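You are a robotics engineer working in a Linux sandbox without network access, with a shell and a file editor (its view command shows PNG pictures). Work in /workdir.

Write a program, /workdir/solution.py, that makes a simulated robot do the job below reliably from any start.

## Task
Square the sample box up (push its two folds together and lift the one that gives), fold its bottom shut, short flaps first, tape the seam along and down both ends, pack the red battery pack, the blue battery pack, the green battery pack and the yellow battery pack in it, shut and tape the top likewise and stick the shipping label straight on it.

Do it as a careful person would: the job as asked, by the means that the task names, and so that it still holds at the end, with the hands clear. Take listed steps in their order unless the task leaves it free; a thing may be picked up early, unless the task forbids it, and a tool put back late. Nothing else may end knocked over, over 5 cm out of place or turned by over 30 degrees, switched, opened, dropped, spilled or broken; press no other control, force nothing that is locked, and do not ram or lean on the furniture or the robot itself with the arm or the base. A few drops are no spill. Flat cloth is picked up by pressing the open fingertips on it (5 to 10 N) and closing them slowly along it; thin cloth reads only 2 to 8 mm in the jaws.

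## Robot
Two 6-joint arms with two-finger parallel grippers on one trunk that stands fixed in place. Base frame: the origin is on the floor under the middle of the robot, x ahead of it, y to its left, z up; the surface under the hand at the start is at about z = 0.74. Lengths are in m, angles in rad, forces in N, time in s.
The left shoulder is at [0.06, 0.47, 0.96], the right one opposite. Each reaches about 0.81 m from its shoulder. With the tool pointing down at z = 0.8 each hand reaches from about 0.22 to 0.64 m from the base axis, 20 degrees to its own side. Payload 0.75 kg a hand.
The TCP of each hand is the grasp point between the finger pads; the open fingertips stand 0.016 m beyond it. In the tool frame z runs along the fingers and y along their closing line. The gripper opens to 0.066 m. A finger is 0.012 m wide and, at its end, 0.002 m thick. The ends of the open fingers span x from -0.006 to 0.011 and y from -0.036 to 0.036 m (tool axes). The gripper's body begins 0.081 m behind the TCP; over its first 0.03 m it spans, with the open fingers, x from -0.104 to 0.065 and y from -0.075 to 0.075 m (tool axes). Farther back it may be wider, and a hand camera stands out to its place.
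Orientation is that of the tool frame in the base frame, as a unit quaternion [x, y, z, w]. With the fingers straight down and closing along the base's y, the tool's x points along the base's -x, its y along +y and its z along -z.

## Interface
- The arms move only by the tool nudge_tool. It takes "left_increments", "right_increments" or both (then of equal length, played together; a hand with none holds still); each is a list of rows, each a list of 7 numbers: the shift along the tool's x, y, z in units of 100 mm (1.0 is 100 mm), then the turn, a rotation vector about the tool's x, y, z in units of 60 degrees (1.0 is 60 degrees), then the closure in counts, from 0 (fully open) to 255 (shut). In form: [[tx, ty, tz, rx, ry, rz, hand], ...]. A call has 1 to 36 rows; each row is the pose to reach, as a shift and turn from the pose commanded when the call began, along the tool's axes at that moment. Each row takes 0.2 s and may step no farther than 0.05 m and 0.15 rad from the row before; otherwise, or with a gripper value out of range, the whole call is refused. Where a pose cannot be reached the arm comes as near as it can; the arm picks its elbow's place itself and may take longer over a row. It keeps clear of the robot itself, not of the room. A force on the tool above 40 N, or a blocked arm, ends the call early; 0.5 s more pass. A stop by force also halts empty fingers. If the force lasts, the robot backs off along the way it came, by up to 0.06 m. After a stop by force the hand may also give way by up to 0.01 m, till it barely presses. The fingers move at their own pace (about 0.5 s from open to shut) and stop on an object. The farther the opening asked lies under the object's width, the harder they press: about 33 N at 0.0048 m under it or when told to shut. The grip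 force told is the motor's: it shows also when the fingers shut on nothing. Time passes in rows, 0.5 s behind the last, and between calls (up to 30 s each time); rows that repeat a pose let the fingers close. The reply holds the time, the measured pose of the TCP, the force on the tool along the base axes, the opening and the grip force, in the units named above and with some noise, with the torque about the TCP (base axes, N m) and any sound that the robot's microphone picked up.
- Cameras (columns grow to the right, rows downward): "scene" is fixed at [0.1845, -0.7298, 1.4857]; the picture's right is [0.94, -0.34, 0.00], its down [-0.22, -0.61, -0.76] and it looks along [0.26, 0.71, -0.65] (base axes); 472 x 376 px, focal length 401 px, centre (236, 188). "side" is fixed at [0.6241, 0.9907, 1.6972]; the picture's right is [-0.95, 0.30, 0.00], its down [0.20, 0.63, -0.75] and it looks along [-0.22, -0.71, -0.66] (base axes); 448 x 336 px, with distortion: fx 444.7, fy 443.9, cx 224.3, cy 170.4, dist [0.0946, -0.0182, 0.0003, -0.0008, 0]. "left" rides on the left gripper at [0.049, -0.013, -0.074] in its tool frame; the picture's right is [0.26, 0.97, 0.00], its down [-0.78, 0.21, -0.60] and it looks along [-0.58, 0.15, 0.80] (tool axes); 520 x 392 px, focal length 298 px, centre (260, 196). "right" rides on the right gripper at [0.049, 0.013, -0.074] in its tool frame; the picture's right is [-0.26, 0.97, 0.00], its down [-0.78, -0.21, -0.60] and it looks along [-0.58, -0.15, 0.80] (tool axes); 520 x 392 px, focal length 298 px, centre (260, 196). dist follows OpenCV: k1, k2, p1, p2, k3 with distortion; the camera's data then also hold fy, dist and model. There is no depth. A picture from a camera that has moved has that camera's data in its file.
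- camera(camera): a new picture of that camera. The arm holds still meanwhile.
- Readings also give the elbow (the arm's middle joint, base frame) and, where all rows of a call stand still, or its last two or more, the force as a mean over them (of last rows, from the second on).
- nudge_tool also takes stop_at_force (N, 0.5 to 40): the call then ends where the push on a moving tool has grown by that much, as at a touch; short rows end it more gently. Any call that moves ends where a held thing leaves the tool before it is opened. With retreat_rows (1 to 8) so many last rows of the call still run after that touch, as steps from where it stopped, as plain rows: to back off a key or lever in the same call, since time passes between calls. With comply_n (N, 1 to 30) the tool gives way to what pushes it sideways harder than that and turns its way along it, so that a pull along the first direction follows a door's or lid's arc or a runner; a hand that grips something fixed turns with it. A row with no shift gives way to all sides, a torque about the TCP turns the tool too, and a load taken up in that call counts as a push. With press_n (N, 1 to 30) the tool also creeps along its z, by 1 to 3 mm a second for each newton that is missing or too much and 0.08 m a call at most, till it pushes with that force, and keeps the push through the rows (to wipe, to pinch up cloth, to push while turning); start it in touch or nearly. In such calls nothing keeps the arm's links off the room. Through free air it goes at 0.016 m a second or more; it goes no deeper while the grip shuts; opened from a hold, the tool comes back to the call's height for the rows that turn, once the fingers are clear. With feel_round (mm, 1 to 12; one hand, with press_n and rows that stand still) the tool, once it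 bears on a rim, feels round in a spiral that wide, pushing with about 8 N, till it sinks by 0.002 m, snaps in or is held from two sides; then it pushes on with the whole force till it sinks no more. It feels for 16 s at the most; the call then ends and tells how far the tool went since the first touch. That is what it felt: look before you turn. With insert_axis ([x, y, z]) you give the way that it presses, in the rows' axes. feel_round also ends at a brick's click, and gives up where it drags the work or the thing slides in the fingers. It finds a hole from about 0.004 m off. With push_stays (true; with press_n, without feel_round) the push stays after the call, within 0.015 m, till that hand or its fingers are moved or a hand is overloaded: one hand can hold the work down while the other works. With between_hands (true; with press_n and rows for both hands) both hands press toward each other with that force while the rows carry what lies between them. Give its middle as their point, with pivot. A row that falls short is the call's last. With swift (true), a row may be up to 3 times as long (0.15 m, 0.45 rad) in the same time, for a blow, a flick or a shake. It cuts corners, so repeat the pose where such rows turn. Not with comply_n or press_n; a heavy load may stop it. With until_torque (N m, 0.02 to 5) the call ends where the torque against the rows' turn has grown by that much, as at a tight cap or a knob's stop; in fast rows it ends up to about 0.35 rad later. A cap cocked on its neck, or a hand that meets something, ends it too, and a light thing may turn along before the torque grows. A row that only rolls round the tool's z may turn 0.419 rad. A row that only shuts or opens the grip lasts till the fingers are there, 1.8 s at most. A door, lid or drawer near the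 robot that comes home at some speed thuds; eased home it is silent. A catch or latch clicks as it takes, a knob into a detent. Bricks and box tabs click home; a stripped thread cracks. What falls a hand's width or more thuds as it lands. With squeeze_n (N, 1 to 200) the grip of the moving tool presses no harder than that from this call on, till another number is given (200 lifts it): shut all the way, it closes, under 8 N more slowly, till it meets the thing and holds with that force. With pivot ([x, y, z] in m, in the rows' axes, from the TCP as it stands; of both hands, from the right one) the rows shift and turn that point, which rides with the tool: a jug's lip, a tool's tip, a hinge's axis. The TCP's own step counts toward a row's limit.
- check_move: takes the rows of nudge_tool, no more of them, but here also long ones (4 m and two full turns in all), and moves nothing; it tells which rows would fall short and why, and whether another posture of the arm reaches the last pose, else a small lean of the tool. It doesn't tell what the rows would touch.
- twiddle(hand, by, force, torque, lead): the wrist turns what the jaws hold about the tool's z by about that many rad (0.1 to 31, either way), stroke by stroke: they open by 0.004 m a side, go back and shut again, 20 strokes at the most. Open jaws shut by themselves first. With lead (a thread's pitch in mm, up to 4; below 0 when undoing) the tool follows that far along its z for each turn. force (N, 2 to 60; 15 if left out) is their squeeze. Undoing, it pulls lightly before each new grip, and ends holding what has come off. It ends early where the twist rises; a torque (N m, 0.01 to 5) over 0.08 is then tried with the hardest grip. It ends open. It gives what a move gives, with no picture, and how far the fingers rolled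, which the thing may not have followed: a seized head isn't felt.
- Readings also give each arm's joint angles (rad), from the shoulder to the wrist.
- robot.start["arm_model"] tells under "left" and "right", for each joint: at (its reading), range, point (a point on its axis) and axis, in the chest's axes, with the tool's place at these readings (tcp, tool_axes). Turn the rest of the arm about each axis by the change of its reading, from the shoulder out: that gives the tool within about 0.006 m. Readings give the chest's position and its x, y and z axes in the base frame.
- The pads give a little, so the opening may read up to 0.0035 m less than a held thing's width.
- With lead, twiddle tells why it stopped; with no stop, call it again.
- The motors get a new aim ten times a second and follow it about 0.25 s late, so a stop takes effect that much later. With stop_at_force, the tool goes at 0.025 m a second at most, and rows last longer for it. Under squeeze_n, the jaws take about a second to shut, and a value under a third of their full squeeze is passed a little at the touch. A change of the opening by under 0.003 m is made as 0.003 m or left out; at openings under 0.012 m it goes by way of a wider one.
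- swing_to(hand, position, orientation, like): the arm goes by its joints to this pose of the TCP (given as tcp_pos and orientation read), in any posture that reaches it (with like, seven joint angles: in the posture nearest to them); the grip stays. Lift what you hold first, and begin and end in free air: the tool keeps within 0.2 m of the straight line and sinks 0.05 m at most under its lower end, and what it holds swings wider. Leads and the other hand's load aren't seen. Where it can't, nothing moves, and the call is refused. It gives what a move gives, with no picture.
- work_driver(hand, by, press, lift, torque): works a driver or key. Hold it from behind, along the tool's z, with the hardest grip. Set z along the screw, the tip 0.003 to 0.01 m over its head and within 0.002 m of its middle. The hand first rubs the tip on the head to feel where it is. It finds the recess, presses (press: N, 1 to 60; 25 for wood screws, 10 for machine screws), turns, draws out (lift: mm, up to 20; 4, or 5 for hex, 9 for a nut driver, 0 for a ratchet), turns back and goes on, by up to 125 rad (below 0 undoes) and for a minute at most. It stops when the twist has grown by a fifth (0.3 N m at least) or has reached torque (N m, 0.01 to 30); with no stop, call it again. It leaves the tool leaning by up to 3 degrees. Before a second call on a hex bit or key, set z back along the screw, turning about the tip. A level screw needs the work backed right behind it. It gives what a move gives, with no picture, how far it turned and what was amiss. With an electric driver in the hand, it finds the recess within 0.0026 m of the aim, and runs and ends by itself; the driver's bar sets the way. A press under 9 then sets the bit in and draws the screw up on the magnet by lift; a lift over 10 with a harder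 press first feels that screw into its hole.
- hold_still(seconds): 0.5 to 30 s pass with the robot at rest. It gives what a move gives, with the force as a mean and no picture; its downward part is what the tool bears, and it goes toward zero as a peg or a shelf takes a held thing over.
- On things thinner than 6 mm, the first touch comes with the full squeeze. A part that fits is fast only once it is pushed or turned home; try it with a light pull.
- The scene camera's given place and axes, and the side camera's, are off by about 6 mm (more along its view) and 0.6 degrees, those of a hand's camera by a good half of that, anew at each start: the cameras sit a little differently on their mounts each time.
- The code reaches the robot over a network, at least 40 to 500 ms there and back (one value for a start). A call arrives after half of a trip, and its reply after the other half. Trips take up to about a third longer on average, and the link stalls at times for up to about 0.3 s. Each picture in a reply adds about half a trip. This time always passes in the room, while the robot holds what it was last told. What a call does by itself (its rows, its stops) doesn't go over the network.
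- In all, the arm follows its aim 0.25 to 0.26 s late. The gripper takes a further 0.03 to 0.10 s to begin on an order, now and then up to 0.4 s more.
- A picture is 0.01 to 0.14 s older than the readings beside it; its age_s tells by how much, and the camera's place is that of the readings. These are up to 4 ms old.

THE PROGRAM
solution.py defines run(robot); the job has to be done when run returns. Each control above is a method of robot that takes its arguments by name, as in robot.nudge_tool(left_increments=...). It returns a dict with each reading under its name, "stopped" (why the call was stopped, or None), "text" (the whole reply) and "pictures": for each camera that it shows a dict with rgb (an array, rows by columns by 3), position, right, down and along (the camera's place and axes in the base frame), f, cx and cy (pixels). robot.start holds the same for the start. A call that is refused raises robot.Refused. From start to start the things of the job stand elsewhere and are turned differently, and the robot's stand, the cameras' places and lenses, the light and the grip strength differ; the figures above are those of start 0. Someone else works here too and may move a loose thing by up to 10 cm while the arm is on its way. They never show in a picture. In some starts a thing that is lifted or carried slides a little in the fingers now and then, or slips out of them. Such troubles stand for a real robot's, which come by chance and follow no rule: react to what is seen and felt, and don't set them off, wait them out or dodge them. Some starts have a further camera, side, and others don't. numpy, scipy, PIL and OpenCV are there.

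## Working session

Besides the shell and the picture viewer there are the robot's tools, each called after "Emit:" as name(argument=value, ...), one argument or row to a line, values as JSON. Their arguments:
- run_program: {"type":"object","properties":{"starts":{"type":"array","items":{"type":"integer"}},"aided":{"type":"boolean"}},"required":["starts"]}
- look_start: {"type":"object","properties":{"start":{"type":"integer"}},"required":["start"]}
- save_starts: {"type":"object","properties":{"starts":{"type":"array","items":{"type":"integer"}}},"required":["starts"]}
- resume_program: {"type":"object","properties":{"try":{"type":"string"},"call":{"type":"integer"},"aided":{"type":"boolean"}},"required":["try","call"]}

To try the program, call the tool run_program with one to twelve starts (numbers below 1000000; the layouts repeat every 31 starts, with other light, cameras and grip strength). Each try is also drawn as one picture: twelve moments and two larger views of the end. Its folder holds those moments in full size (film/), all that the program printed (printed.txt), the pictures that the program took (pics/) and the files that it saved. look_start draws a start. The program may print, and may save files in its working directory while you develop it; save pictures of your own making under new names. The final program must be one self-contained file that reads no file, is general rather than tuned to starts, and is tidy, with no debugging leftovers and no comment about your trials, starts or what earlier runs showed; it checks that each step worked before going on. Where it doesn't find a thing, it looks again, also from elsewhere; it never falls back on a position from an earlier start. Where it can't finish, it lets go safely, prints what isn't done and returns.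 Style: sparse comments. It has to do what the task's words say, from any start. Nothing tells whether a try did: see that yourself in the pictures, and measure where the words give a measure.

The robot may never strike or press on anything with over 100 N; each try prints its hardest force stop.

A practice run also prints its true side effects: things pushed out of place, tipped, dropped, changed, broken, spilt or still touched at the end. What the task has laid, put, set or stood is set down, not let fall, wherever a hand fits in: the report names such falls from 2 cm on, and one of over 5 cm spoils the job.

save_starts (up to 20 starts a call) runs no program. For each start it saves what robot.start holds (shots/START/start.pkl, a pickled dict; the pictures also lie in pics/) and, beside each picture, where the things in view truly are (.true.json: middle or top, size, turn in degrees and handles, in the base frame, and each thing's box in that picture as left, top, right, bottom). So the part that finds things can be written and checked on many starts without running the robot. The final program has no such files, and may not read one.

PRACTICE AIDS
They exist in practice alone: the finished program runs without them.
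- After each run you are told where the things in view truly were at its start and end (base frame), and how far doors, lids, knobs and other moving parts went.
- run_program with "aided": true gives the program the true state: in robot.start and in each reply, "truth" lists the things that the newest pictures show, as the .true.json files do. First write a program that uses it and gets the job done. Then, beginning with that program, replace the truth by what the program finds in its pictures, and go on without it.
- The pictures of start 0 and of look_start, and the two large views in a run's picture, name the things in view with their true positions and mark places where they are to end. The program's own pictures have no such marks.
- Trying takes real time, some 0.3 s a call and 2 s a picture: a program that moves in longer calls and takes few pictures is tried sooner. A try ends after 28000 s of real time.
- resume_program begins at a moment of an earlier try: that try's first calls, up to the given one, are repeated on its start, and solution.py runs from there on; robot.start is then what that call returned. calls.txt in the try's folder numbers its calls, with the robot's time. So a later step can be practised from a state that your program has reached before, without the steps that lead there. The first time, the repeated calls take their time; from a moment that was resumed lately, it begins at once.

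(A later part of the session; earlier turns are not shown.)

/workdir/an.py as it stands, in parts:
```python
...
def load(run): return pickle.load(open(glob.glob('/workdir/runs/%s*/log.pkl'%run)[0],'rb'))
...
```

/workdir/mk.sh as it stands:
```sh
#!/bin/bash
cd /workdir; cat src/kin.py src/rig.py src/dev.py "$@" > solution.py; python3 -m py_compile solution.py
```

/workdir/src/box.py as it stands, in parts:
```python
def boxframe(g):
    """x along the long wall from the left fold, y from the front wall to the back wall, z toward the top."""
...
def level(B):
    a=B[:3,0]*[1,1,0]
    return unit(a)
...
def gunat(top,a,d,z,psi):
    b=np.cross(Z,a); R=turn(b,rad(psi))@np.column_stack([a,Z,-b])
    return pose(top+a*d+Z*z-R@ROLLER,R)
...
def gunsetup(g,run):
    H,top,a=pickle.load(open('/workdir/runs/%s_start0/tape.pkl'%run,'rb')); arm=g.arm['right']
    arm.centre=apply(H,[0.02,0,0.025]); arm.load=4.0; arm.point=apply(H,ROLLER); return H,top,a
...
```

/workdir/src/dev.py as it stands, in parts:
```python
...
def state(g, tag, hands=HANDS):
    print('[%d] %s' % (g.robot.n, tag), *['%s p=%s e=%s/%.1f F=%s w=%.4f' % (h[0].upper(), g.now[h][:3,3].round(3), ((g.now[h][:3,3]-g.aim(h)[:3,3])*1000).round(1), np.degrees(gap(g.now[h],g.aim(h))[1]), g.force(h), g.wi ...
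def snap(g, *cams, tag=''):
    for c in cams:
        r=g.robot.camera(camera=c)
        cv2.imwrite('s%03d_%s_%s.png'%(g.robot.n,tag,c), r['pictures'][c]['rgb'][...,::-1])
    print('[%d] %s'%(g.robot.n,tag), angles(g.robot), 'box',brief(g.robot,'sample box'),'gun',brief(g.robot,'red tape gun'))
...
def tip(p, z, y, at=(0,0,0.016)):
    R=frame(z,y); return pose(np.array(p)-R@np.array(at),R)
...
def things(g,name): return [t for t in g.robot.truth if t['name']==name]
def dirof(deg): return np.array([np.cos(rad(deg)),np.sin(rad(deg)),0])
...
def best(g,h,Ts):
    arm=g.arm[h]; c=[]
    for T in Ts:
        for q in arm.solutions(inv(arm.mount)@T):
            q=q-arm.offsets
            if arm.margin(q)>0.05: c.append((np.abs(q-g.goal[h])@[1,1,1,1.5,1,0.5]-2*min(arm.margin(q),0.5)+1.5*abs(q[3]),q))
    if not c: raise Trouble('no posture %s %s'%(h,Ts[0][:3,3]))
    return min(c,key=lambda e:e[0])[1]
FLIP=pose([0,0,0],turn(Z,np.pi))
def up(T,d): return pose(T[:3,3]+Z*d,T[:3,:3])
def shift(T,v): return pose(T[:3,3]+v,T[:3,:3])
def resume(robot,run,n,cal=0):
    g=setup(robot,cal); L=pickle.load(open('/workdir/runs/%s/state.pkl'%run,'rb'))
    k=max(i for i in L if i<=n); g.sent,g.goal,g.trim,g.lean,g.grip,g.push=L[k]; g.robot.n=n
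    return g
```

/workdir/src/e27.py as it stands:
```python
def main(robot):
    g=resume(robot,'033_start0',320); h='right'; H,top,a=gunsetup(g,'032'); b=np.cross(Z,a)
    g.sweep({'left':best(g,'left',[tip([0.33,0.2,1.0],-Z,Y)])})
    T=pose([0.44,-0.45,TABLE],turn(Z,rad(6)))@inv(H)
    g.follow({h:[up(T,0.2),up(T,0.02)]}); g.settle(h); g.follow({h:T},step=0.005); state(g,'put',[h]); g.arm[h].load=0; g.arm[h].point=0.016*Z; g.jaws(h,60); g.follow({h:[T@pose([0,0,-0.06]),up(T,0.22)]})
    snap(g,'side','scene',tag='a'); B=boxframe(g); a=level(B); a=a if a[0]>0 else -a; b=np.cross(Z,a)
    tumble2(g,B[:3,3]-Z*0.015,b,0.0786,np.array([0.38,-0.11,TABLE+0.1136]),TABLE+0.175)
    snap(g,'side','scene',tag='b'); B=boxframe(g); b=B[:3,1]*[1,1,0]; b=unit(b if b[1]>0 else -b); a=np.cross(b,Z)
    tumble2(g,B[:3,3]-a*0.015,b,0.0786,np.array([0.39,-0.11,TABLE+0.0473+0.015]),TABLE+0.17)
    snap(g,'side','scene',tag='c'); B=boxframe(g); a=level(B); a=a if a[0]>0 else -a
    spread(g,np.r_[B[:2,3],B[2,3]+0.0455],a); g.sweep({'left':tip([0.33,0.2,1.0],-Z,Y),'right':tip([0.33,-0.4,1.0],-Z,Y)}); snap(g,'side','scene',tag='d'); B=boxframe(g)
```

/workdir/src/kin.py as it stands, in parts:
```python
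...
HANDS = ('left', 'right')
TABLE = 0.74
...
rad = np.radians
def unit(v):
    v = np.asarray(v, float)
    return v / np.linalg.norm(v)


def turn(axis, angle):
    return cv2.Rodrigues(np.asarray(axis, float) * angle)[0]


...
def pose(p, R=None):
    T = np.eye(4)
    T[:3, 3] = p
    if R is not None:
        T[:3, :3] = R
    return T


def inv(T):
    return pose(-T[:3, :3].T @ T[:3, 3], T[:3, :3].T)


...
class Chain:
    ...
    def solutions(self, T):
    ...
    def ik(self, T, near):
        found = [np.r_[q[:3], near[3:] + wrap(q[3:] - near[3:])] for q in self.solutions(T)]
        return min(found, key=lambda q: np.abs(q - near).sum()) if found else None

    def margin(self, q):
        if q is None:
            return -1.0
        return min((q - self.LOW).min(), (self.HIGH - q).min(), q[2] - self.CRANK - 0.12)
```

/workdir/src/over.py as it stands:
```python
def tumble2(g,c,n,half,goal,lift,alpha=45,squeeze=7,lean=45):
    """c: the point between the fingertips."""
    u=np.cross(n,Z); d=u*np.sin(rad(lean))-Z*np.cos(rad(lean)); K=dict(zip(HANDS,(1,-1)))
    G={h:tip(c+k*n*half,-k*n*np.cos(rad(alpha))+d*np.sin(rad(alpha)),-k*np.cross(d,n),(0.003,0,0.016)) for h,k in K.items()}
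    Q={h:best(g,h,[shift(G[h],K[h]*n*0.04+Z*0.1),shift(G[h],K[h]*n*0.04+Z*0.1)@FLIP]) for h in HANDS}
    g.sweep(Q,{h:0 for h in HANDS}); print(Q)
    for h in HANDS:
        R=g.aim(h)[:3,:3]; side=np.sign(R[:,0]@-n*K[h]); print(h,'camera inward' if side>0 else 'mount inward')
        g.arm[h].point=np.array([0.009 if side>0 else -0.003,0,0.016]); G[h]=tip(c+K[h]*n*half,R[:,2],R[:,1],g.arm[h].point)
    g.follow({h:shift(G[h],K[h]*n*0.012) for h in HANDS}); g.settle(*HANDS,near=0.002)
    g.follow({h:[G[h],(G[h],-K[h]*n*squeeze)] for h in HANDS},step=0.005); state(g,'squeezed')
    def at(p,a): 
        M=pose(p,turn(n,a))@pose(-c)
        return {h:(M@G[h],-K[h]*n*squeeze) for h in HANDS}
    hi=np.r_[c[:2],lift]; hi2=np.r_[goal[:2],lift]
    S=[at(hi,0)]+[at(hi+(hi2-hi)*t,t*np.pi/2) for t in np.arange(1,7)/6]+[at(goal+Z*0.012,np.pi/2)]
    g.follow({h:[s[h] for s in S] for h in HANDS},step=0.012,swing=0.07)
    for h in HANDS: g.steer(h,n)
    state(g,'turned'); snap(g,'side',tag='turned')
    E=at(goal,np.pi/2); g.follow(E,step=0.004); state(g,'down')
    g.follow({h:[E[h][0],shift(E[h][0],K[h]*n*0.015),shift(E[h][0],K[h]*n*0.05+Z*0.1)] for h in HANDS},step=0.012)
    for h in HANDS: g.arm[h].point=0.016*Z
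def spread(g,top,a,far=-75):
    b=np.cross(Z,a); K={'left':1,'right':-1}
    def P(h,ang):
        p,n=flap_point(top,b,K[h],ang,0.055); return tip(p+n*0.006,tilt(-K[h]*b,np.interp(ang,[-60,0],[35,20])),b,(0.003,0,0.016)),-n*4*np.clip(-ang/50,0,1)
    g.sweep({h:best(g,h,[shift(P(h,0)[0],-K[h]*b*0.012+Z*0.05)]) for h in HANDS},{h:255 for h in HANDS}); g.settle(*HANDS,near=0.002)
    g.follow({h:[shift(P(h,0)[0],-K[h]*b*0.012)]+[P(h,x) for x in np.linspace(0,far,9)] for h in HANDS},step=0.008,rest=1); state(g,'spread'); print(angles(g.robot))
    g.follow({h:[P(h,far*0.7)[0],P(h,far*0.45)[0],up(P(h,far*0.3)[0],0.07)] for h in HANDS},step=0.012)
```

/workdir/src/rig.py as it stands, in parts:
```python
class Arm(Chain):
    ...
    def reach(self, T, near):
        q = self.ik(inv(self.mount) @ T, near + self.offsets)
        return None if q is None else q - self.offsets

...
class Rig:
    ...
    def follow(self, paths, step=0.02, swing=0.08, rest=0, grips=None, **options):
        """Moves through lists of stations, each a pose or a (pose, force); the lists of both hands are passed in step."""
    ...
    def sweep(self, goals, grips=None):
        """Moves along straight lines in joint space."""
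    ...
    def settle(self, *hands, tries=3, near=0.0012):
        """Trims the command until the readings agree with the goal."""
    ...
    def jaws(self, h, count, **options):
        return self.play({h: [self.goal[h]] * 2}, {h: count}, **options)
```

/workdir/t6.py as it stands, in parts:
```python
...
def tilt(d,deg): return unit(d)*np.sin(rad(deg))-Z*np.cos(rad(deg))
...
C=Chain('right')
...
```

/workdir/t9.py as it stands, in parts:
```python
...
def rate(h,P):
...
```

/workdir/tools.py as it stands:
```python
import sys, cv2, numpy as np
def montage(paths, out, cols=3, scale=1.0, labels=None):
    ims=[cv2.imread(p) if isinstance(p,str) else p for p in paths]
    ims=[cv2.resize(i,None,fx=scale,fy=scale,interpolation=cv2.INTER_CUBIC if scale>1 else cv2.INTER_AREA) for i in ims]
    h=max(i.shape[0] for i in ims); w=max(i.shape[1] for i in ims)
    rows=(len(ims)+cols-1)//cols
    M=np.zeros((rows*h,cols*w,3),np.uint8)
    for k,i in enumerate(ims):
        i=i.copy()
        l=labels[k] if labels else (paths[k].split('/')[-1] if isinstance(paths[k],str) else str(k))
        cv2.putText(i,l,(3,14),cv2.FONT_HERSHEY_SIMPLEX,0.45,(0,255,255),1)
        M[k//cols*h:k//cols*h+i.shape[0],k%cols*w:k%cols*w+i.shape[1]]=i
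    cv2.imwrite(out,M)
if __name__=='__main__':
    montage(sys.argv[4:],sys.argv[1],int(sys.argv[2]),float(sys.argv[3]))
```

```bash
cd /workdir && python3 - <<'E'
s=open('src/over.py').read()
s=s.replace("alpha=45,squeeze=7,lean=45","squeeze=7,lean=60")
s=s.replace("G={h:tip(c+k*n*half,-k*n*np.cos(rad(alpha))+d*np.sin(rad(alpha)),-k*np.cross(d,n),(0.003,0,0.016)) for h,k in K.items()}",
"A={'left':rad(25),'right':rad(40)}; G={h:tip(c+k*n*half,-k*n*np.cos(A[h])+d*np.sin(A[h]),np.cross(d,n),(0.003,0,0.016)) for h,k in K.items()}")
s=s.replace("Q={h:best(g,h,[shift(G[h],K[h]*n*0.04+Z*0.1),shift(G[h],K[h]*n*0.04+Z*0.1)@FLIP]) for h in HANDS}",
"""Q={}
    for h in HANDS:
        arm=g.arm[h]; c2=[]
        for q in arm.solutions(inv(arm.mount)@shift(G[h],K[h]*n*0.04+Z*0.1)):
            q=q-arm.offsets; p=q; m=[]
            for t in np.linspace(0,1,10):
                p=arm.reach(pose(np.r_[c[:2],lift],turn(n,t*np.pi/2))@pose(-c)@G[h],p); m.append(arm.margin(p))
            c2.append((min(m),q))
        Q[h]=max(c2,key=lambda e:e[0])[1]; print(h,[e[0] for e in c2])""")
open('src/over.py','w').write(s)
s=open('src/e27.py').read()
i=s.index("    g.sweep({'left':best"); j=s.index("    snap(g,'side','scene',tag='a')")
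s=s[:i]+s[j:]
s=s.replace("g=resume(robot,'033_start0',320); h='right'; H,top,a=gunsetup(g,'032'); b=np.cross(Z,a)","g=resume(robot,'034_start0',331)")
open('src/e28.py','w').write(s)
E
./mk.sh src/box.py src/tape.py src/over.py src/e28.py
```

```text
(no output)
```

Emit:
resume_program(
  try="034_start0",
  call=331,
  aided=true,
)

```text
start 0: the program ran to its end; ended at 756 s after 32 calls; force stops 0; side effects: none; picture: runs/035_start0/film.png
truly, at the start (base frame, m): sample box middle [0.406, -0.097, 0.742], turned -71.0 degrees; battery pack middle [0.334, 0.134, 0.75], turned 167.0 degrees; sample box inside top [0.368, -0.11, 0.818], turned -71.0 degrees; battery pack middle [0.301, 0.311, 0.75], turned -67.0 degrees; battery pack middle [0.473, 0.112, 0.75], turned 18.0 degrees; battery pack middle [0.46, 0.237, 0.75], turned 10.0 degrees; shipping label middle [0.607, 0.198, 0.815], turned -85.0 degrees; sample box left bottom flap middle [0.319, -0.09, 0.748], turned to 0.0 degrees (shut 90.0, open 0.0); sample box front bottom flap middle [0.327, -0.124, 0.742], turned to 0.0 degrees (shut 90.0, open 0.0); sample box left wall middle [0.395, -0.064, 0.748], turned to 2.0 degrees (shut 90.0, open 0.0); sample box left top flap middle [0.47, -0.038, 0.748], turned to 0.0 degrees (shut 90.0, open 0.0); clipboard middle [0.5, 0.375, 0.746], turned -88.0 degrees; sample box back bottom flap middle [0.375, -0.266, 0.751], turned to 0.0 degrees (shut 90.0, open 0.0); sample box front top flap middle [0.485, -0.07, 0.742], turned to 0.0 degrees (shut 90.0, open 0.0); sample box back wall middle [0.454, -0.239, 0.751], turned to 178.0 degrees (shut 90.0, open 0.0); label feeder middle [0.633, 0.2, 0.777], turned -85.0 degrees
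truly, at the end (base frame, m): sample box middle [0.407, -0.187, 0.787], turned -172.0 degrees; battery pack middle [0.299, 0.316, 0.77], turned 113.0 degrees; battery pack middle [0.301, 0.311, 0.75], turned -67.0 degrees; battery pack middle [0.457, 0.247, 0.77], turned 1.0 degrees; battery pack middle [0.459, 0.238, 0.75], turned 9.0 degrees; shipping label middle [0.607, 0.198, 0.815], turned -85.0 degrees; sample box front top flap middle [0.41, -0.211, 0.863], turned to -38.2 degrees (shut 90.0, open 0.0); sample box back top flap middle [0.376, -0.017, 0.866], turned to -30.9 degrees (shut 90.0, open 0.0); red tape gun middle [0.443, -0.449, 0.769], turned 6.0 degrees; sample box right top flap middle [0.282, -0.128, 0.867], turned to 0.1 degrees (shut 90.0, open 0.0); sample box back wall middle [0.378, -0.036, 0.787], turned to 92.4 degrees (shut 90.0, open 0.0); spare tape roll middle [0.36, -0.635, 0.764], turned 90.0 degrees; sample box right wall middle [0.282, -0.128, 0.787], turned to 87.6 degrees (shut 90.0, open 0.0); clipboard middle [0.5, 0.375, 0.746], turned -88.0 degrees; sample box front bottom flap middle [0.401, -0.149, 0.742], turned to 90.1 degrees (shut 90.0, open 0.0); sample box left top flap middle [0.503, -0.095, 0.867], turned to 0.0 degrees (shut 90.0, open 0.0)
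truly, parts that move: sample box left bottom flap turns from 90 (shut) to 0 (open) degrees: 0 at the start, 0 to 90 on the way, 89.8 at the end; sample box front bottom flap turns from 90 (shut) to 0 (open) degrees: 0 at the start, 0 to 90.2 on the way, 90.1 at the end; sample box left wall turns from 90 (shut) to 0 (open) degrees: 2 at the start, 2 to 87.6 on the way, 87.6 at the end; sample box left top flap turns from 90 (shut) to 0 (open) degrees: 0 at the start, 0 to 0 on the way, 0 at the end; sample box back bottom flap turns from 90 (shut) to 0 (open) degrees: 0 at the start, 0 to 90.3 on the way, 90.1 at the end; sample box front top flap turns from 90 (shut) to 0 (open) degrees: 0 at the start, -76.3 to 0.3 on the way, -38.2 at the end; sample box back wall turns from 90 (shut) to 0 (open) degrees: 178 at the start, 92.4 to 178 on the way, 92.4 at the end; sample box right bottom flap turns from 90 (shut) to 0 (open) degrees: 90 at the start, 89.8 to 90 on the way, 89.8 at the end
0.5021])}
left mount inward
right camera inward
[337] squeezed L p=[ 0.371 -0.015  0.848] e=[2.4 0.5 0.2]/0.5 F=[-1.5 10.5  2. ] w=0.0660 R p=[ 0.41  -0.203  0.847] e=[ 1.1 -0.7 -0.5]/0.3 F=[-0.3 -8.3  0.4] w=0.0660
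[338] turned L p=[ 0.362 -0.018  0.869] e=[-0.4 -0.7  0.1]/0.2 F=[-1.7  6.5  1.1] w=0.0660 R p=[ 0.404 -0.206  0.869] e=[ 1.9 -1.3  0.6]/0.6 F=[ 2.  -6.6  0.9] w=0.0660
[339] turned bbf=90 btf=1 bw=92 fbf=90 ftf=0 lbf=90 ltf=0 lw=88 rbf=90 box ([0.411, -0.183, 0.869], 88.0, 90) gun None
[340] down L p=[ 0.363 -0.018  0.859] e=[ 0.1 -1.2  2.1]/0.4 F=[-4.2 11.2  5.1] w=0.0660 R p=[ 0.402 -0.207  0.856] e=[ 0.5 -2.3 -0.3]/0.2 F=[ 2.4 -8.6  1.3] w=0.0660
[343] b bbf=90 btf=1 bw=92 fbf=90 ftf=0 lbf=90 ltf=0 lw=88 rbf=90 box ([0.41, -0.184, 0.853], 100.0, 88) gun None
box [ 0.3961 -0.1088  0.8535] x [-0.01  0.03 -1.  ] bottom [ 0.98  0.18 -0.  ] res 0.0022 n=10
left [np.float64(-1.6377699867151656), np.float64(0.6586911899352161)]
right [np.float64(0.6826373549896845), np.float64(-1.6628465092437419)]
{'left': array([ 1.0296,  0.3146,  2.1164, -0.0316, -0.64  , -1.0887]), 'right': array([ 0.2307,  0.0574,  2.4172,  1.8748,  0.9139, -0.5004])}
left mount inward
right camera inward
[347] squeezed L p=[ 0.361 -0.02   0.854] e=[-0.  -0.5 -1.1]/0.3 F=[-2.9 12.5  2.7] w=0.0658 R p=[ 0.401 -0.208  0.856] e=[ 4.4 -1.1  0.7]/0.7 F=[ 1.2 -9.1  0.6] w=0.0660
[349] turned L p=[ 0.368 -0.019  0.816] e=[-7.1 -2.5 -1.5]/0.9 F=[-6.2 10.3  2. ] w=0.0660 R p=[ 0.411 -0.207  0.816] e=[ 1.7 -2.1 -1.3]/0.8 F=[ 1.4 -8.9  0.7] w=0.0660
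[350] turned bbf=90 btf=1 bw=92 fbf=90 ftf=0 lbf=90 ltf=0 lw=88 rbf=90 rw=88 box ([0.404, -0.187, 0.799], -170.0, 91) gun None
[351] down L p=[ 0.371 -0.02   0.807] e=[-3.2 -3.2  1.6]/0.9 F=[-6.2 10.8  3.9] w=0.0660 R p=[ 0.414 -0.208  0.805] e=[ 4.9 -3.  -0.1]/0.6 F=[ 1.1 -9.9  0. ] w=0.0660
[354] c bbf=90 btf=1 bw=92 fbf=90 ftf=0 ltf=0 lw=88 rbf=90 rtf=0 rw=88 box ([0.408, -0.186, 0.787], -172.0, 90) gun None
box [ 0.3942 -0.1104  0.7873] x [-0.99 -0.15  0.  ] bottom [-0.  0. -1.] res 0.0021 n=11
[359] spread L p=[0.372 0.021 0.874] e=[-4.5 -5.1 10.1]/1.2 F=[ 0.6 -3.4  5.3] w=0.0000 R p=[ 0.409 -0.242  0.858] e=[-9.7  3.9 -5.7]/1.7 F=[0.  3.4 6.8] w=0.0000
bbf=90 btf=-63 bw=92 fbf=90 ftf=-76 ltf=0 lw=88 rbf=90 rtf=0 rw=88
[363] d btf=-31 bw=92 fbf=90 ftf=-38 ltf=0 rtf=0 rw=88 box ([0.407, -0.187, 0.787], -172.0, 90) gun ([0.443, -0.449, 0.769], 6.0, 0)
box [ 0.3927 -0.1112  0.7873] x [-0.99 -0.17 -0.  ] bottom [ 0.  0. -1.] res 0.0023 n=8
```

```bash
cd /workdir && cat > lay.py <<'E'
import json,glob,numpy as np,cv2
def layout(s):
    T={}
    for f in sorted(glob.glob('shots/%d/pics/*.true.json'%s)):
        d=json.load(open(f)); d=d if isinstance(d,list) else d.get('things',d)
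        for t in d:
            c=t.get('centre',t.get('top')); T[(t['name'],round(c[0],2),round(c[1],2))]=t
    return list(T.values())
def rect(t):
    c=np.array(t.get('centre',t.get('top')))[:2]; a=np.radians(t.get('yaw',0)); s=np.array(t['size'][:2])/2
    R=np.array([[np.cos(a),-np.sin(a)],[np.sin(a),np.cos(a)]]); return c+(np.array([[1,1],[1,-1],[-1,-1],[-1,1]])*s)@R.T
if __name__=='__main__':
    im=np.full((560,1100,3),255,np.uint8); px=lambda p: np.c_[(0.55-p[:,1])*800,(0.85-p[:,0])*800].round().astype(np.int32)
    col={'label feeder':(0,0,0),'shipping label':(255,0,255),'red tape gun':(0,0,255),'clipboard':(0,150,0),'battery pack':(255,160,100),'spare tape roll':(0,160,255)}
    names=set()
    for s in range(31):
        for t in layout(s):
            names.add(t['name'])
            if 'size' in t and not t['name'].startswith('sample box'): cv2.polylines(im,[px(rect(t))],True,col.get(t['name'],(170,170,170)),1)
            if t['name']=='label feeder' and t['centre'][1]<0.12: print(s,t['centre'],t['yaw'],end='; ')
    for x in np.arange(0.2,0.85,0.1): cv2.putText(im,'%.1f'%x,(0,int((0.85-x)*800)+4),0,0.4,(0,0,0))
    for y in np.arange(-0.8,0.55,0.1): cv2.putText(im,'%.1f'%y,(int((0.55-y)*800)-12,555),0,0.4,(0,0,0))
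    for c,k in (((0.39,-0.11),(0,200,200)),((0.37,-0.015),(200,200,0))): cv2.polylines(im,[px(rect(dict(centre=c,yaw=14,size=(0.227,0.157))))],True,k,2)
    cv2.imwrite('v/a.png',im); print(sorted(n for n in names if not n.startswith('sample')))
E
python3 lay.py
```

```text
10 [0.626, -0.048, 0.777] -77.0; 16 [0.616, 0.066, 0.777] -90.0; ['battery pack', 'clipboard', 'label feeder', 'shipping label']
```

View /workdir/v/a.png

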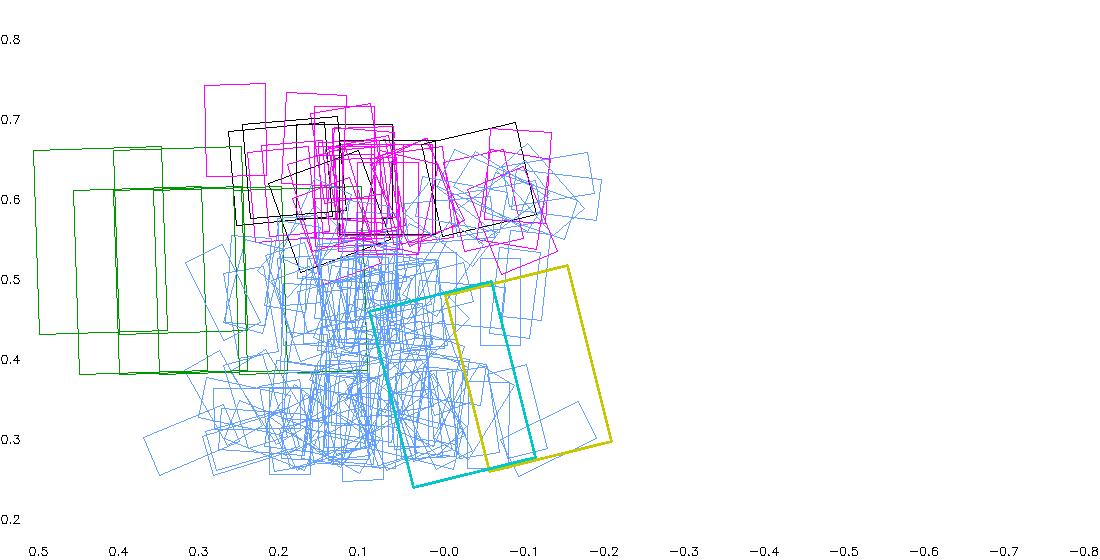

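```bash
cd /workdir && cat > t10.py <<'E'
exec(open('t9.py').read().split("if __name__")[0])
import lay
for s in range(31):
    for t in lay.layout(s):
        if t['name']=='shipping label':
            r=lay.rect(t); print('%d:(%.3f,%.3f,%d|%.3f)'%(s,*t['centre'][:2],t['yaw'],r[:,0].min()),end=' ')
print()
def tp(c,hd,rim,flip,tau=27):
    a=np.array([np.cos(rad(hd)),np.sin(rad(hd)),0]); top=np.r_[c,rim]; L=tip([-0.03,-0.017,0.007],tilt(X,tau),Y*flip,(0.003,0,0.016))
    S=[(0.138,-0.04,82),(0.128,0.014,82),(0.055,0.012,82),(0.01,0.012,70),(-0.035,0.012,57),(-0.075,0.012,46),(-0.108,0.012,40),(-0.129,0.012,40),(-0.126,-0.055,40),(-0.14,-0.05,40),(-0.14,0.05,40)]
    P=[gunat(top,a,*(np.array(p)*(1-t)+np.array(q)*t))@L for p,q in zip(S,S[1:]) for t in (0,.5)]
    r=rate('right',P); return min(r[0],r[1]),r[2]
for flip in (1,-1):
  print('flip',flip,' cols cy -0.20..0.04 step .03; blocks cx .33 .36 .39')
  for hd in (-45,-30,-15,0,8,14,22,30):
    print('%4d'%hd,' | '.join(' '.join((lambda r:'%2d'%min(9,r[0]*10) if r[0]>0.1 else ' .')(tp((cx,cy),hd,0.837,flip)) for cy in np.arange(-0.2,0.05,0.03)) for cx in (0.33,0.36,0.39)))
E
python3 t10.py
```

```text
Traceback (most recent call last):
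  File "/workdir/t10.py", line 1, in <module>
    exec(open('t9.py').read().split("if __name__")[0])
    ~~~~^^^^^^^^^^^^^^^^^^^^^^^^^^^^^^^^^^^^^^^^^^^^^^
  File "<string>", line 1
    exec(open('t6.py').read().split("
                                    ^
SyntaxError: unterminated string literal (detected at line 1)
```

```bash
cd /workdir && sed -i '1s/.*/exec(open("t9.py").read().rsplit("if __"+"name__",1)[0])/' t10.py && python3 t10.py
```

```text
0:(0.607,0.198,-85|0.547) 1:(0.609,0.091,-85|0.549) 2:(0.659,0.116,-81|0.597) 3:(0.614,0.097,-81|0.552) 4:(0.613,0.048,-90|0.556) 5:(0.600,0.119,-89|0.542) 6:(0.606,0.028,-83|0.545) 7:(0.611,0.032,-70|0.544) 8:(0.610,0.120,-90|0.553) 9:(0.660,0.120,-90|0.603) 10:(0.600,-0.054,-77|0.536) 11:(0.562,0.130,-70|0.495) 12:(0.631,-0.097,-94|0.571) 13:(0.601,-0.091,-99|0.539) 14:(0.610,0.029,-65|0.542) 15:(0.618,0.092,-79|0.555) 16:(0.590,0.066,-90|0.533) 17:(0.634,0.095,-88|0.576) 18:(0.598,0.052,-103|0.534) 19:(0.601,0.139,-74|0.536) 20:(0.631,0.100,-95|0.571) 21:(0.617,0.112,-88|0.559) 22:(0.660,0.120,-90|0.603) 23:(0.575,-0.090,-68|0.508) 24:(0.615,0.181,-85|0.555) 25:(0.613,0.084,-90|0.556) 26:(0.595,0.091,-88|0.537) 27:(0.660,0.120,-90|0.603) 28:(0.676,0.158,-93|0.617) 29:(0.610,0.120,-90|0.553) 30:(0.688,0.256,-89|0.630) 
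flip 1  cols cy -0.20..0.04 step .03; blocks cx .33 .36 .39
 -45  1  .  .  .  .  .  .  .  . |  .  1  .  .  .  .  .  .  . |  .  .  .  .  .  .  .  .  .
 -30  .  .  1  .  .  .  .  .  . |  1  .  .  1  .  .  .  .  . |  .  .  .  .  .  .  .  .  .
 -15  .  .  .  .  .  .  1  .  . |  .  .  .  .  .  .  .  .  . |  .  .  .  .  .  .  .  .  .
   0  .  .  .  .  .  .  .  .  . |  .  .  .  .  .  .  .  .  . |  .  .  .  .  .  .  .  .  .
   8  .  .  .  .  .  .  .  .  . |  .  .  .  .  .  .  .  .  . |  .  .  .  .  .  .  .  .  .
  14  .  .  .  .  .  .  .  .  . |  .  .  .  .  .  .  .  .  . |  .  .  1  2  2  1  .  .  .
  22  .  .  .  .  1  2  1  1  . |  .  .  .  1  1  2  .  .  . |  .  .  1  1  1  .  .  .  .
  30  .  .  .  .  1  2  .  .  . |  1  1  1  1  1  .  .  .  . |  2  2  1  .  .  .  .  .  .
flip -1  cols cy -0.20..0.04 step .03; blocks cx .33 .36 .39
 -45  1  .  .  .  .  .  .  .  . |  .  1  .  .  .  .  .  .  . |  .  .  .  .  .  .  .  .  .
 -30  .  .  1  .  .  .  .  .  . |  1  .  .  .  .  .  .  .  1 |  1  1  .  .  .  .  .  .  1
 -15  1  1  1  1  1  1  .  .  . |  1  1  2  1  1  1  .  .  . |  2  2  2  2  1  1  .  .  .
   0  1  2  2  2  2  2  2  1  1 |  1  2  3  3  3  2  2  2  1 |  1  2  3  3  3  3  2  2  2
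   8  .  .  1  2  3  3  3  3  2 |  .  .  1  2  3  4  3  3  2 |  .  .  1  2  3  4  3  1  .
  14  .  .  .  1  2  3  4  3  2 |  .  .  .  1  2  3  3  1  . |  .  .  1  2  2  2  .  .  .
  22  .  .  .  .  1  2  3  .  . |  .  .  .  1  1  2  .  .  . |  .  .  1  1  .  .  .  .  .
  30  .  .  .  .  1  2  .  .  . |  1  1  1  1  1  .  .  .  . |  1  1  1  .  .  .  .  .  .
```

```bash
cd /workdir && cat > t11.py <<'E'
exec(open("t9.py").read().rsplit("if __"+"name__",1)[0])
def path(c,hd,rim,flip,tau=27,far=82):
    a=np.array([np.cos(rad(hd)),np.sin(rad(hd)),0]); top=np.r_[c,rim]; L=tip([-0.03,-0.017,0.007],tilt(X,tau),Y*flip,(0.003,0,0.016))
    S=[(0.134,-0.04,far),(0.128,0.014,far),(0.055,0.012,far),(0.01,0.012,70),(-0.035,0.012,57),(-0.075,0.012,46),(-0.108,0.012,40),(-0.129,0.012,40),(-0.126,-0.05,40),(-0.14,-0.05,40),(-0.14,0.05,40)]
    return [gunat(top,a,*(np.array(p)*(1-t)+np.array(q)*t))@L for p,q in zip(S,S[1:]) for t in (0,.5)],L
print('cols cy -0.08..0.04 step .03; rims .908 | .837, cx .365')
for hd in (-8,-4,0,4,8):
    print('%4d'%hd,' | '.join(' '.join((lambda r:'%5.2f'%min(r[0],r[1]))(rate('right',path((0.365,cy),hd,rim,-1)[0])) for cy in np.arange(-0.08,0.05,0.03)) for rim in (0.908,0.837)))
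np.set_printoptions(precision=2,suppress=True)
for rim in (0.908,0.837):
    P,L=path((0.365,-0.015),0,rim,-1)
    q=C.solutions(P[0])[1]
    for T in P[::3]: q=C.ik(T,q); print(q,round(np.linalg.norm(T[:3,3]-T[:3,2]*0.2-C.base),3))
    print()
for yaw in (-10,6,20): print(C.solutions(pose([0.44,-0.45,TABLE],turn(Z,rad(yaw)))@L))
E
python3 t11.py
```

```text
cols cy -0.08..0.04 step .03; rims .908 | .837, cx .365
  -8  0.09  0.06  0.07  0.10  0.13 |  0.21  0.19  0.17  0.14  0.09
  -4  0.01  0.04  0.06  0.09  0.11 |  0.27  0.23  0.20  0.16  0.12
   0  0.10  0.09  0.05  0.02  0.02 |  0.31  0.29  0.26  0.22  0.18
   4  0.12  0.11  0.10  0.10 -1.00 |  0.38  0.35  0.31  0.28  0.24
   8  0.15  0.15  0.15 -1.00 -1.00 |  0.37  0.42  0.38  0.35  0.16
[ 0.58  0.61  1.05 -2.08 -0.95  1.65] 0.551
[ 0.63  0.45  1.14 -2.14 -0.94  1.75] 0.539
[ 0.85  0.1   1.69 -2.06 -0.57  1.49] 0.445
[ 1.22 -0.11  2.06 -1.3  -0.05  0.55] 0.362
[ 1.54 -0.12  2.19 -2.08  0.37  1.28] 0.328
[ 1.61 -0.06  2.25 -2.19  0.48  1.44] 0.314
[ 1.65  0.01  2.29 -2.28  0.58  1.58] 0.304

[ 0.58  0.67  1.2  -1.94 -0.86  1.42] 0.532
[ 0.63  0.49  1.32 -1.98 -0.84  1.51] 0.512
[ 0.85  0.17  1.84 -1.69 -0.5   1.06] 0.413
[ 1.22  0.01  2.19 -0.17 -0.27 -0.58] 0.329
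[ 1.54  0.03  2.3   0.66 -0.55 -1.41] 0.3
[ 1.61  0.12  2.33  0.66 -0.67 -1.35] 0.292
[ 1.65  0.22  2.35  0.64 -0.78 -1.27] 0.288

[array([ 0.1 ,  0.34,  2.49, -2.4 ,  0.19, -0.48]), array([ 0.1 ,  0.34,  2.49,  0.74, -0.19,  2.66])]
[array([-0.04,  0.34,  2.48,  2.71,  0.16,  0.3 ]), array([-0.04,  0.34,  2.48, -0.43, -0.16, -2.85])]
[array([-0.15,  0.36,  2.43,  1.86,  0.23,  0.82]), array([-0.15,  0.36,  2.43, -1.28, -0.23, -2.32])]
```

```bash
cd /workdir && cat > t12.py <<'E'
exec(open("t9.py").read().rsplit("if __"+"name__",1)[0])
def tab(c,hd,rim,flip,tau):
    a=np.array([np.cos(rad(hd)),np.sin(rad(hd)),0]); top=np.r_[c,rim]; L=tip([-0.03,-0.017,0.007],tilt(X,tau),Y*flip,(0.003,0,0.016))
    print(c,hd,rim,tau,' cols d=.126 .055 0 -.05 -.126 near-low (q4/q5)')
    for psi in (82,65,50,40,30,20):
        r=[]
        for d,z in ((.126,.012),(.055,.012),(0,.012),(-.05,.012),(-.126,.012),(-.126,-0.05)):
            S=C.solutions(gunat(top,a,d,z,psi)@L); r.append('%5.1f/%5.2f'%(S[1][3],S[1][4]) if S else '     -     ')
        print(psi,*r)
tab((0.365,-0.015),4,0.908,-1,27); tab((0.365,-0.015),4,0.908,-1,18); tab((0.38,-0.10),0,0.908,-1,27)
E
python3 t12.py
```

```text
(0.365, -0.015) 4 0.908 27  cols d=.126 .055 0 -.05 -.126 near-low (q4/q5)
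82  -2.2/-1.11  -2.1/-0.95  -2.1/-0.85  -2.1/-0.75  -2.1/-0.60  -1.8/-0.53
65  -2.1/-0.78  -2.0/-0.65  -2.0/-0.54  -2.0/-0.44  -2.2/-0.26  -1.3/-0.22
50  -1.8/-0.52  -1.6/-0.40  -1.5/-0.28  -1.4/-0.15   1.2/-0.09   0.3/-0.28
40  -1.3/-0.43  -1.0/-0.32  -0.6/-0.24   0.1/-0.21   1.0/-0.34   0.6/-0.51
30  -0.8/-0.45  -0.4/-0.41   0.0/-0.40   0.4/-0.44   0.9/-0.58   0.7/-0.76
20  -0.4/-0.60  -0.1/-0.62   0.2/-0.64   0.5/-0.69   0.8/-0.81   0.7/-0.99
(0.365, -0.015) 4 0.908 18  cols d=.126 .055 0 -.05 -.126 near-low (q4/q5)
82  -1.9/-1.05  -1.8/-0.94  -1.8/-0.85  -1.7/-0.77  -1.6/-0.62  -1.3/-0.63
65  -1.8/-0.84  -1.7/-0.74  -1.6/-0.64  -1.5/-0.55  -1.4/-0.36  -0.9/-0.46
50  -1.5/-0.70  -1.4/-0.60  -1.2/-0.50  -1.0/-0.41  -0.4/-0.26  -0.2/-0.49
40  -1.3/-0.65  -1.0/-0.57  -0.8/-0.49  -0.5/-0.42   0.2/-0.39   0.1/-0.64
30  -1.0/-0.67  -0.7/-0.62  -0.5/-0.58  -0.2/-0.55   0.4/-0.58   0.3/-0.83
20  -0.7/-0.77  -0.5/-0.75  -0.2/-0.74   0.0/-0.74   0.5/-0.80   0.4/-1.04
(0.38, -0.1) 0 0.908 27  cols d=.126 .055 0 -.05 -.126 near-low (q4/q5)
82  -2.1/-1.12  -2.0/-1.00  -2.0/-0.91  -2.0/-0.83  -2.0/-0.68  -1.7/-0.61
65  -2.0/-0.83  -1.9/-0.72  -1.9/-0.62  -1.9/-0.52  -2.2/-0.31  -1.3/-0.27
50  -1.7/-0.61  -1.6/-0.49  -1.5/-0.36  -1.5/-0.21   1.5/-0.09   0.3/-0.28
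40  -1.3/-0.53  -1.1/-0.40  -0.8/-0.28  -0.1/-0.19   1.1/-0.36   0.7/-0.54
30  -0.9/-0.55  -0.5/-0.47  -0.1/-0.42   0.4/-0.44   1.0/-0.63   0.8/-0.83
20  -0.5/-0.69  -0.2/-0.67   0.1/-0.68   0.5/-0.73   0.9/-0.89   0.8/-1.09
```

```bash
cd /workdir && cat an.py | head -50; cat > t13.py <<'E'
import pickle,numpy as np,cv2
ims=[]
for s in range(31):
    P=pickle.load(open('shots/%d/start.pkl'%s,'rb'))['pictures']; out=np.zeros((130,150,3),np.uint8)
    xs,ys=np.meshgrid(0.68-np.arange(130)*0.004,-0.2-np.arange(150)*0.004,indexing='ij'); W=np.stack([xs,ys,np.full_like(xs,0.785)],-1)
    for k in ('side','scene'):
        if k not in P: continue
        p=P[k]; d=W-p['position']; z=d@np.array(p['along']); u=p['cx']+p['f']*(d@np.array(p['right']))/z; v=p['cy']+p['f']*(d@np.array(p['down']))/z
        im=cv2.remap(p['rgb'][...,::-1].copy(),u.astype('f4'),v.astype('f4'),1); m=im.any(-1); out[m]=im[m]
    cv2.drawMarker(out,(int((0.45-0.2)/0.004),int((0.68-0.44)/0.004)),(0,255,0),0,8); cv2.putText(out,str(s),(2,12),0,0.4,(0,255,255)); ims.append(out)
ims.append(ims[0]*0); cv2.imwrite('v/a.png',np.vstack([np.hstack(ims[i:i+8]) for i in range(0,32,8)]))
E
python3 t13.py
```

```text
exec(open('/workdir/src/kin.py').read()); exec(open('/workdir/src/rig.py').read())
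import pickle,sys,glob
from tools import montage
np.set_printoptions(suppress=True,linewidth=200,precision=4)
def load(run): return pickle.load(open(glob.glob('/workdir/runs/%s*/log.pkl'%run)[0],'rb'))
def arms(cal):
    A={h:Arm(h) for h in HANDS}
    for h,(o,B,E) in pickle.load(open('/workdir/cal_%s.pkl'%cal,'rb')).items(): A[h].offsets,A[h].mount,A[h].eye=o,B,E
    return A
def views(L,A):
    V=[]
    for e in L:
        if e['call']=='camera':
            c=e['args']['camera']; p=e['reply']['pictures'][c]
            C=A[c].tool(e['q'][c])@A[c].eye if c in HANDS else pose(p['position'],np.column_stack([p['right'],p['down'],p['along']]))
            V.append(dict(n=e['n'],cam=c,C=C,img=p['rgb'],f=p['f'],c=np.array([p['cx'],p['cy']]),truth=e['reply'].get('truth'),q=e['q']))
    return V
def proj(v,p):
    q=apply(inv(v['C']),p); return q[...,:2]/q[...,2:]*v['f']+v['c']
def ortho(v,G,xr,yr,z,res=0.0005,grid=0.01):
    xs=np.arange(*xr,res); ys=np.arange(yr[1],yr[0],-res); XX,YY=np.meshgrid(xs,ys)
    uv=(proj(v,apply(G,np.stack([XX,YY,XX*0+z],-1)))-0.5).astype(np.float32)
    im=cv2.remap(v['img'][...,::-1],uv[...,0],uv[...,1],cv2.INTER_CUBIC).copy()
    for x in np.arange(np.ceil(xr[0]/grid),xr[1]/grid):
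        for y in np.arange(np.ceil(yr[0]/grid),yr[1]/grid):
            cv2.circle(im,(int(round((x*grid-xr[0])/res)),int(round((yr[1]-y*grid)/res))),2 if x%5==0 and y%5==0 else 0,(0,255,0) if x or y else (255,255,0),-1)
    return im
```

View /workdir/v/a.png

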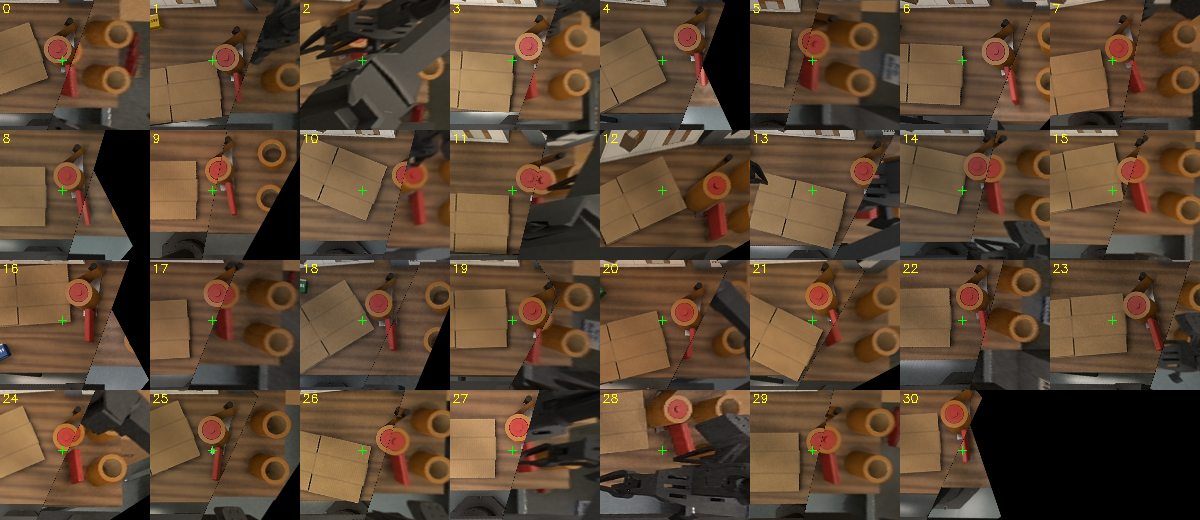

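```bash
cd /workdir && python3 - <<'E'
s=open('src/over.py').read()
s=s.replace("squeeze=7,lean=60","spin=0,squeeze=7,lean=60")
s=s.replace("""        M=pose(p,turn(n,a))@pose(-c)
        return {h:(M@G[h],-K[h]*n*squeeze) for h in HANDS}""","""        M=pose(p,turn(Z,spin*a/(np.pi/2))@turn(n,a))@pose(-c)
        return {h:(M@G[h],-K[h]*M[:3,:3]@n*squeeze) for h in HANDS}""")
s+='''def pack(g,h,p,yaw,c,a,k):
    R=None; A=tip(np.r_[p[:2],p[2]-0.005],-Z,dirof(yaw+90)); D=tip(np.r_[c[:2],TABLE+0.0036+0.02*k+0.005],-Z,a)
    arm=g.arm[h]; opts=[]
    for fa in (np.eye(4),FLIP):
        for fb in (np.eye(4),FLIP):
            qa=arm.reach(up(A,0.1)@fa,np.array([0.5,0,1.5,0,1.5,0])); qb=arm.reach(up(D,0.1)@fb,np.array([0.5,0,1.5,0,1.5,0]))
            if (D@fb)[1,0]<0: opts.append((abs(qa[5]-qb[5])+0.3*abs(qa[5]-g.goal[h][5])+5*(min(arm.margin(qa),arm.margin(qb))<0.1),qa,A@fa,D@fb))
    _,qa,A,D=min(opts,key=lambda e:e[0]); b=np.cross(Z,a)
    g.sweep({h:qa},{h:0}); g.follow({h:up(A,0.03)}); g.settle(h); g.follow({h:A},step=0.01); g.jaws(h,255); state(g,'grip',[h]); arm.load=1.8
    g.follow({h:up(A,0.175)}); g.sweep({h:arm.reach(shift(D,b*0.07+Z*(0.935-D[2,3])),g.goal[h])})
    g.follow({h:shift(D,Z*(0.875-D[2,3]))}); g.settle(h); state(g,'over',[h]); snap(g,h,'scene',tag='over%d'%k)
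    g.follow({h:up(D,0.008)},step=0.012); g.settle(h); state(g,'near',[h]); g.follow({h:up(D,-0.002)},step=0.004); state(g,'set',[h]); arm.load=0; g.jaws(h,20)
    g.follow({h:[shift(D,Z*(0.875-D[2,3])),shift(D,b*0.07+Z*(0.935-D[2,3]))]}); snap(g,h,tag='in%d'%k)
    print([(t['centre'],t['yaw']) for t in things(g,'battery pack')])
'''
open('src/over.py','w').write(s)
E
cat > src/e29.py <<'E'
def main(robot):
    g=resume(robot,'035_start0',343)
    snap(g,'side','scene',tag='b'); B=boxframe(g); b=B[:3,1]*[1,1,0]; b=unit(b if b[1]>0 else -b); a=np.cross(b,Z)
    tumble2(g,B[:3,3]-a*0.015,b,0.0786,np.array([0.365,-0.015,TABLE+0.0473+0.015]),TABLE+0.17,rad(4)-np.arctan2(a[1],a[0]))
    snap(g,'side','scene',tag='c'); B=boxframe(g); a=level(B); a=a if a[0]>0 else -a
    spread(g,np.r_[B[:2,3],B[2,3]+0.0455],a,-85); g.sweep({'left':tip([0.33,0.2,1.0],-Z,Y),'right':tip([0.33,-0.4,1.0],-Z,Y)}); snap(g,'side','scene',tag='d'); B=boxframe(g)
    a=level(B); a=a if a[0]>0 else -a
    for k,(p,yw) in enumerate((([0.299,0.316,0.77],113),([0.457,0.247,0.77],1),([0.301,0.311,0.75],-67),([0.459,0.238,0.75],9))):
        pack(g,'left',p,yw,B[:3,3],a,k)
    snap(g,'side','scene',tag='e'); B=boxframe(g)
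E
./mk.sh src/box.py src/tape.py src/over.py src/e29.py
```

```text
(no output)
```

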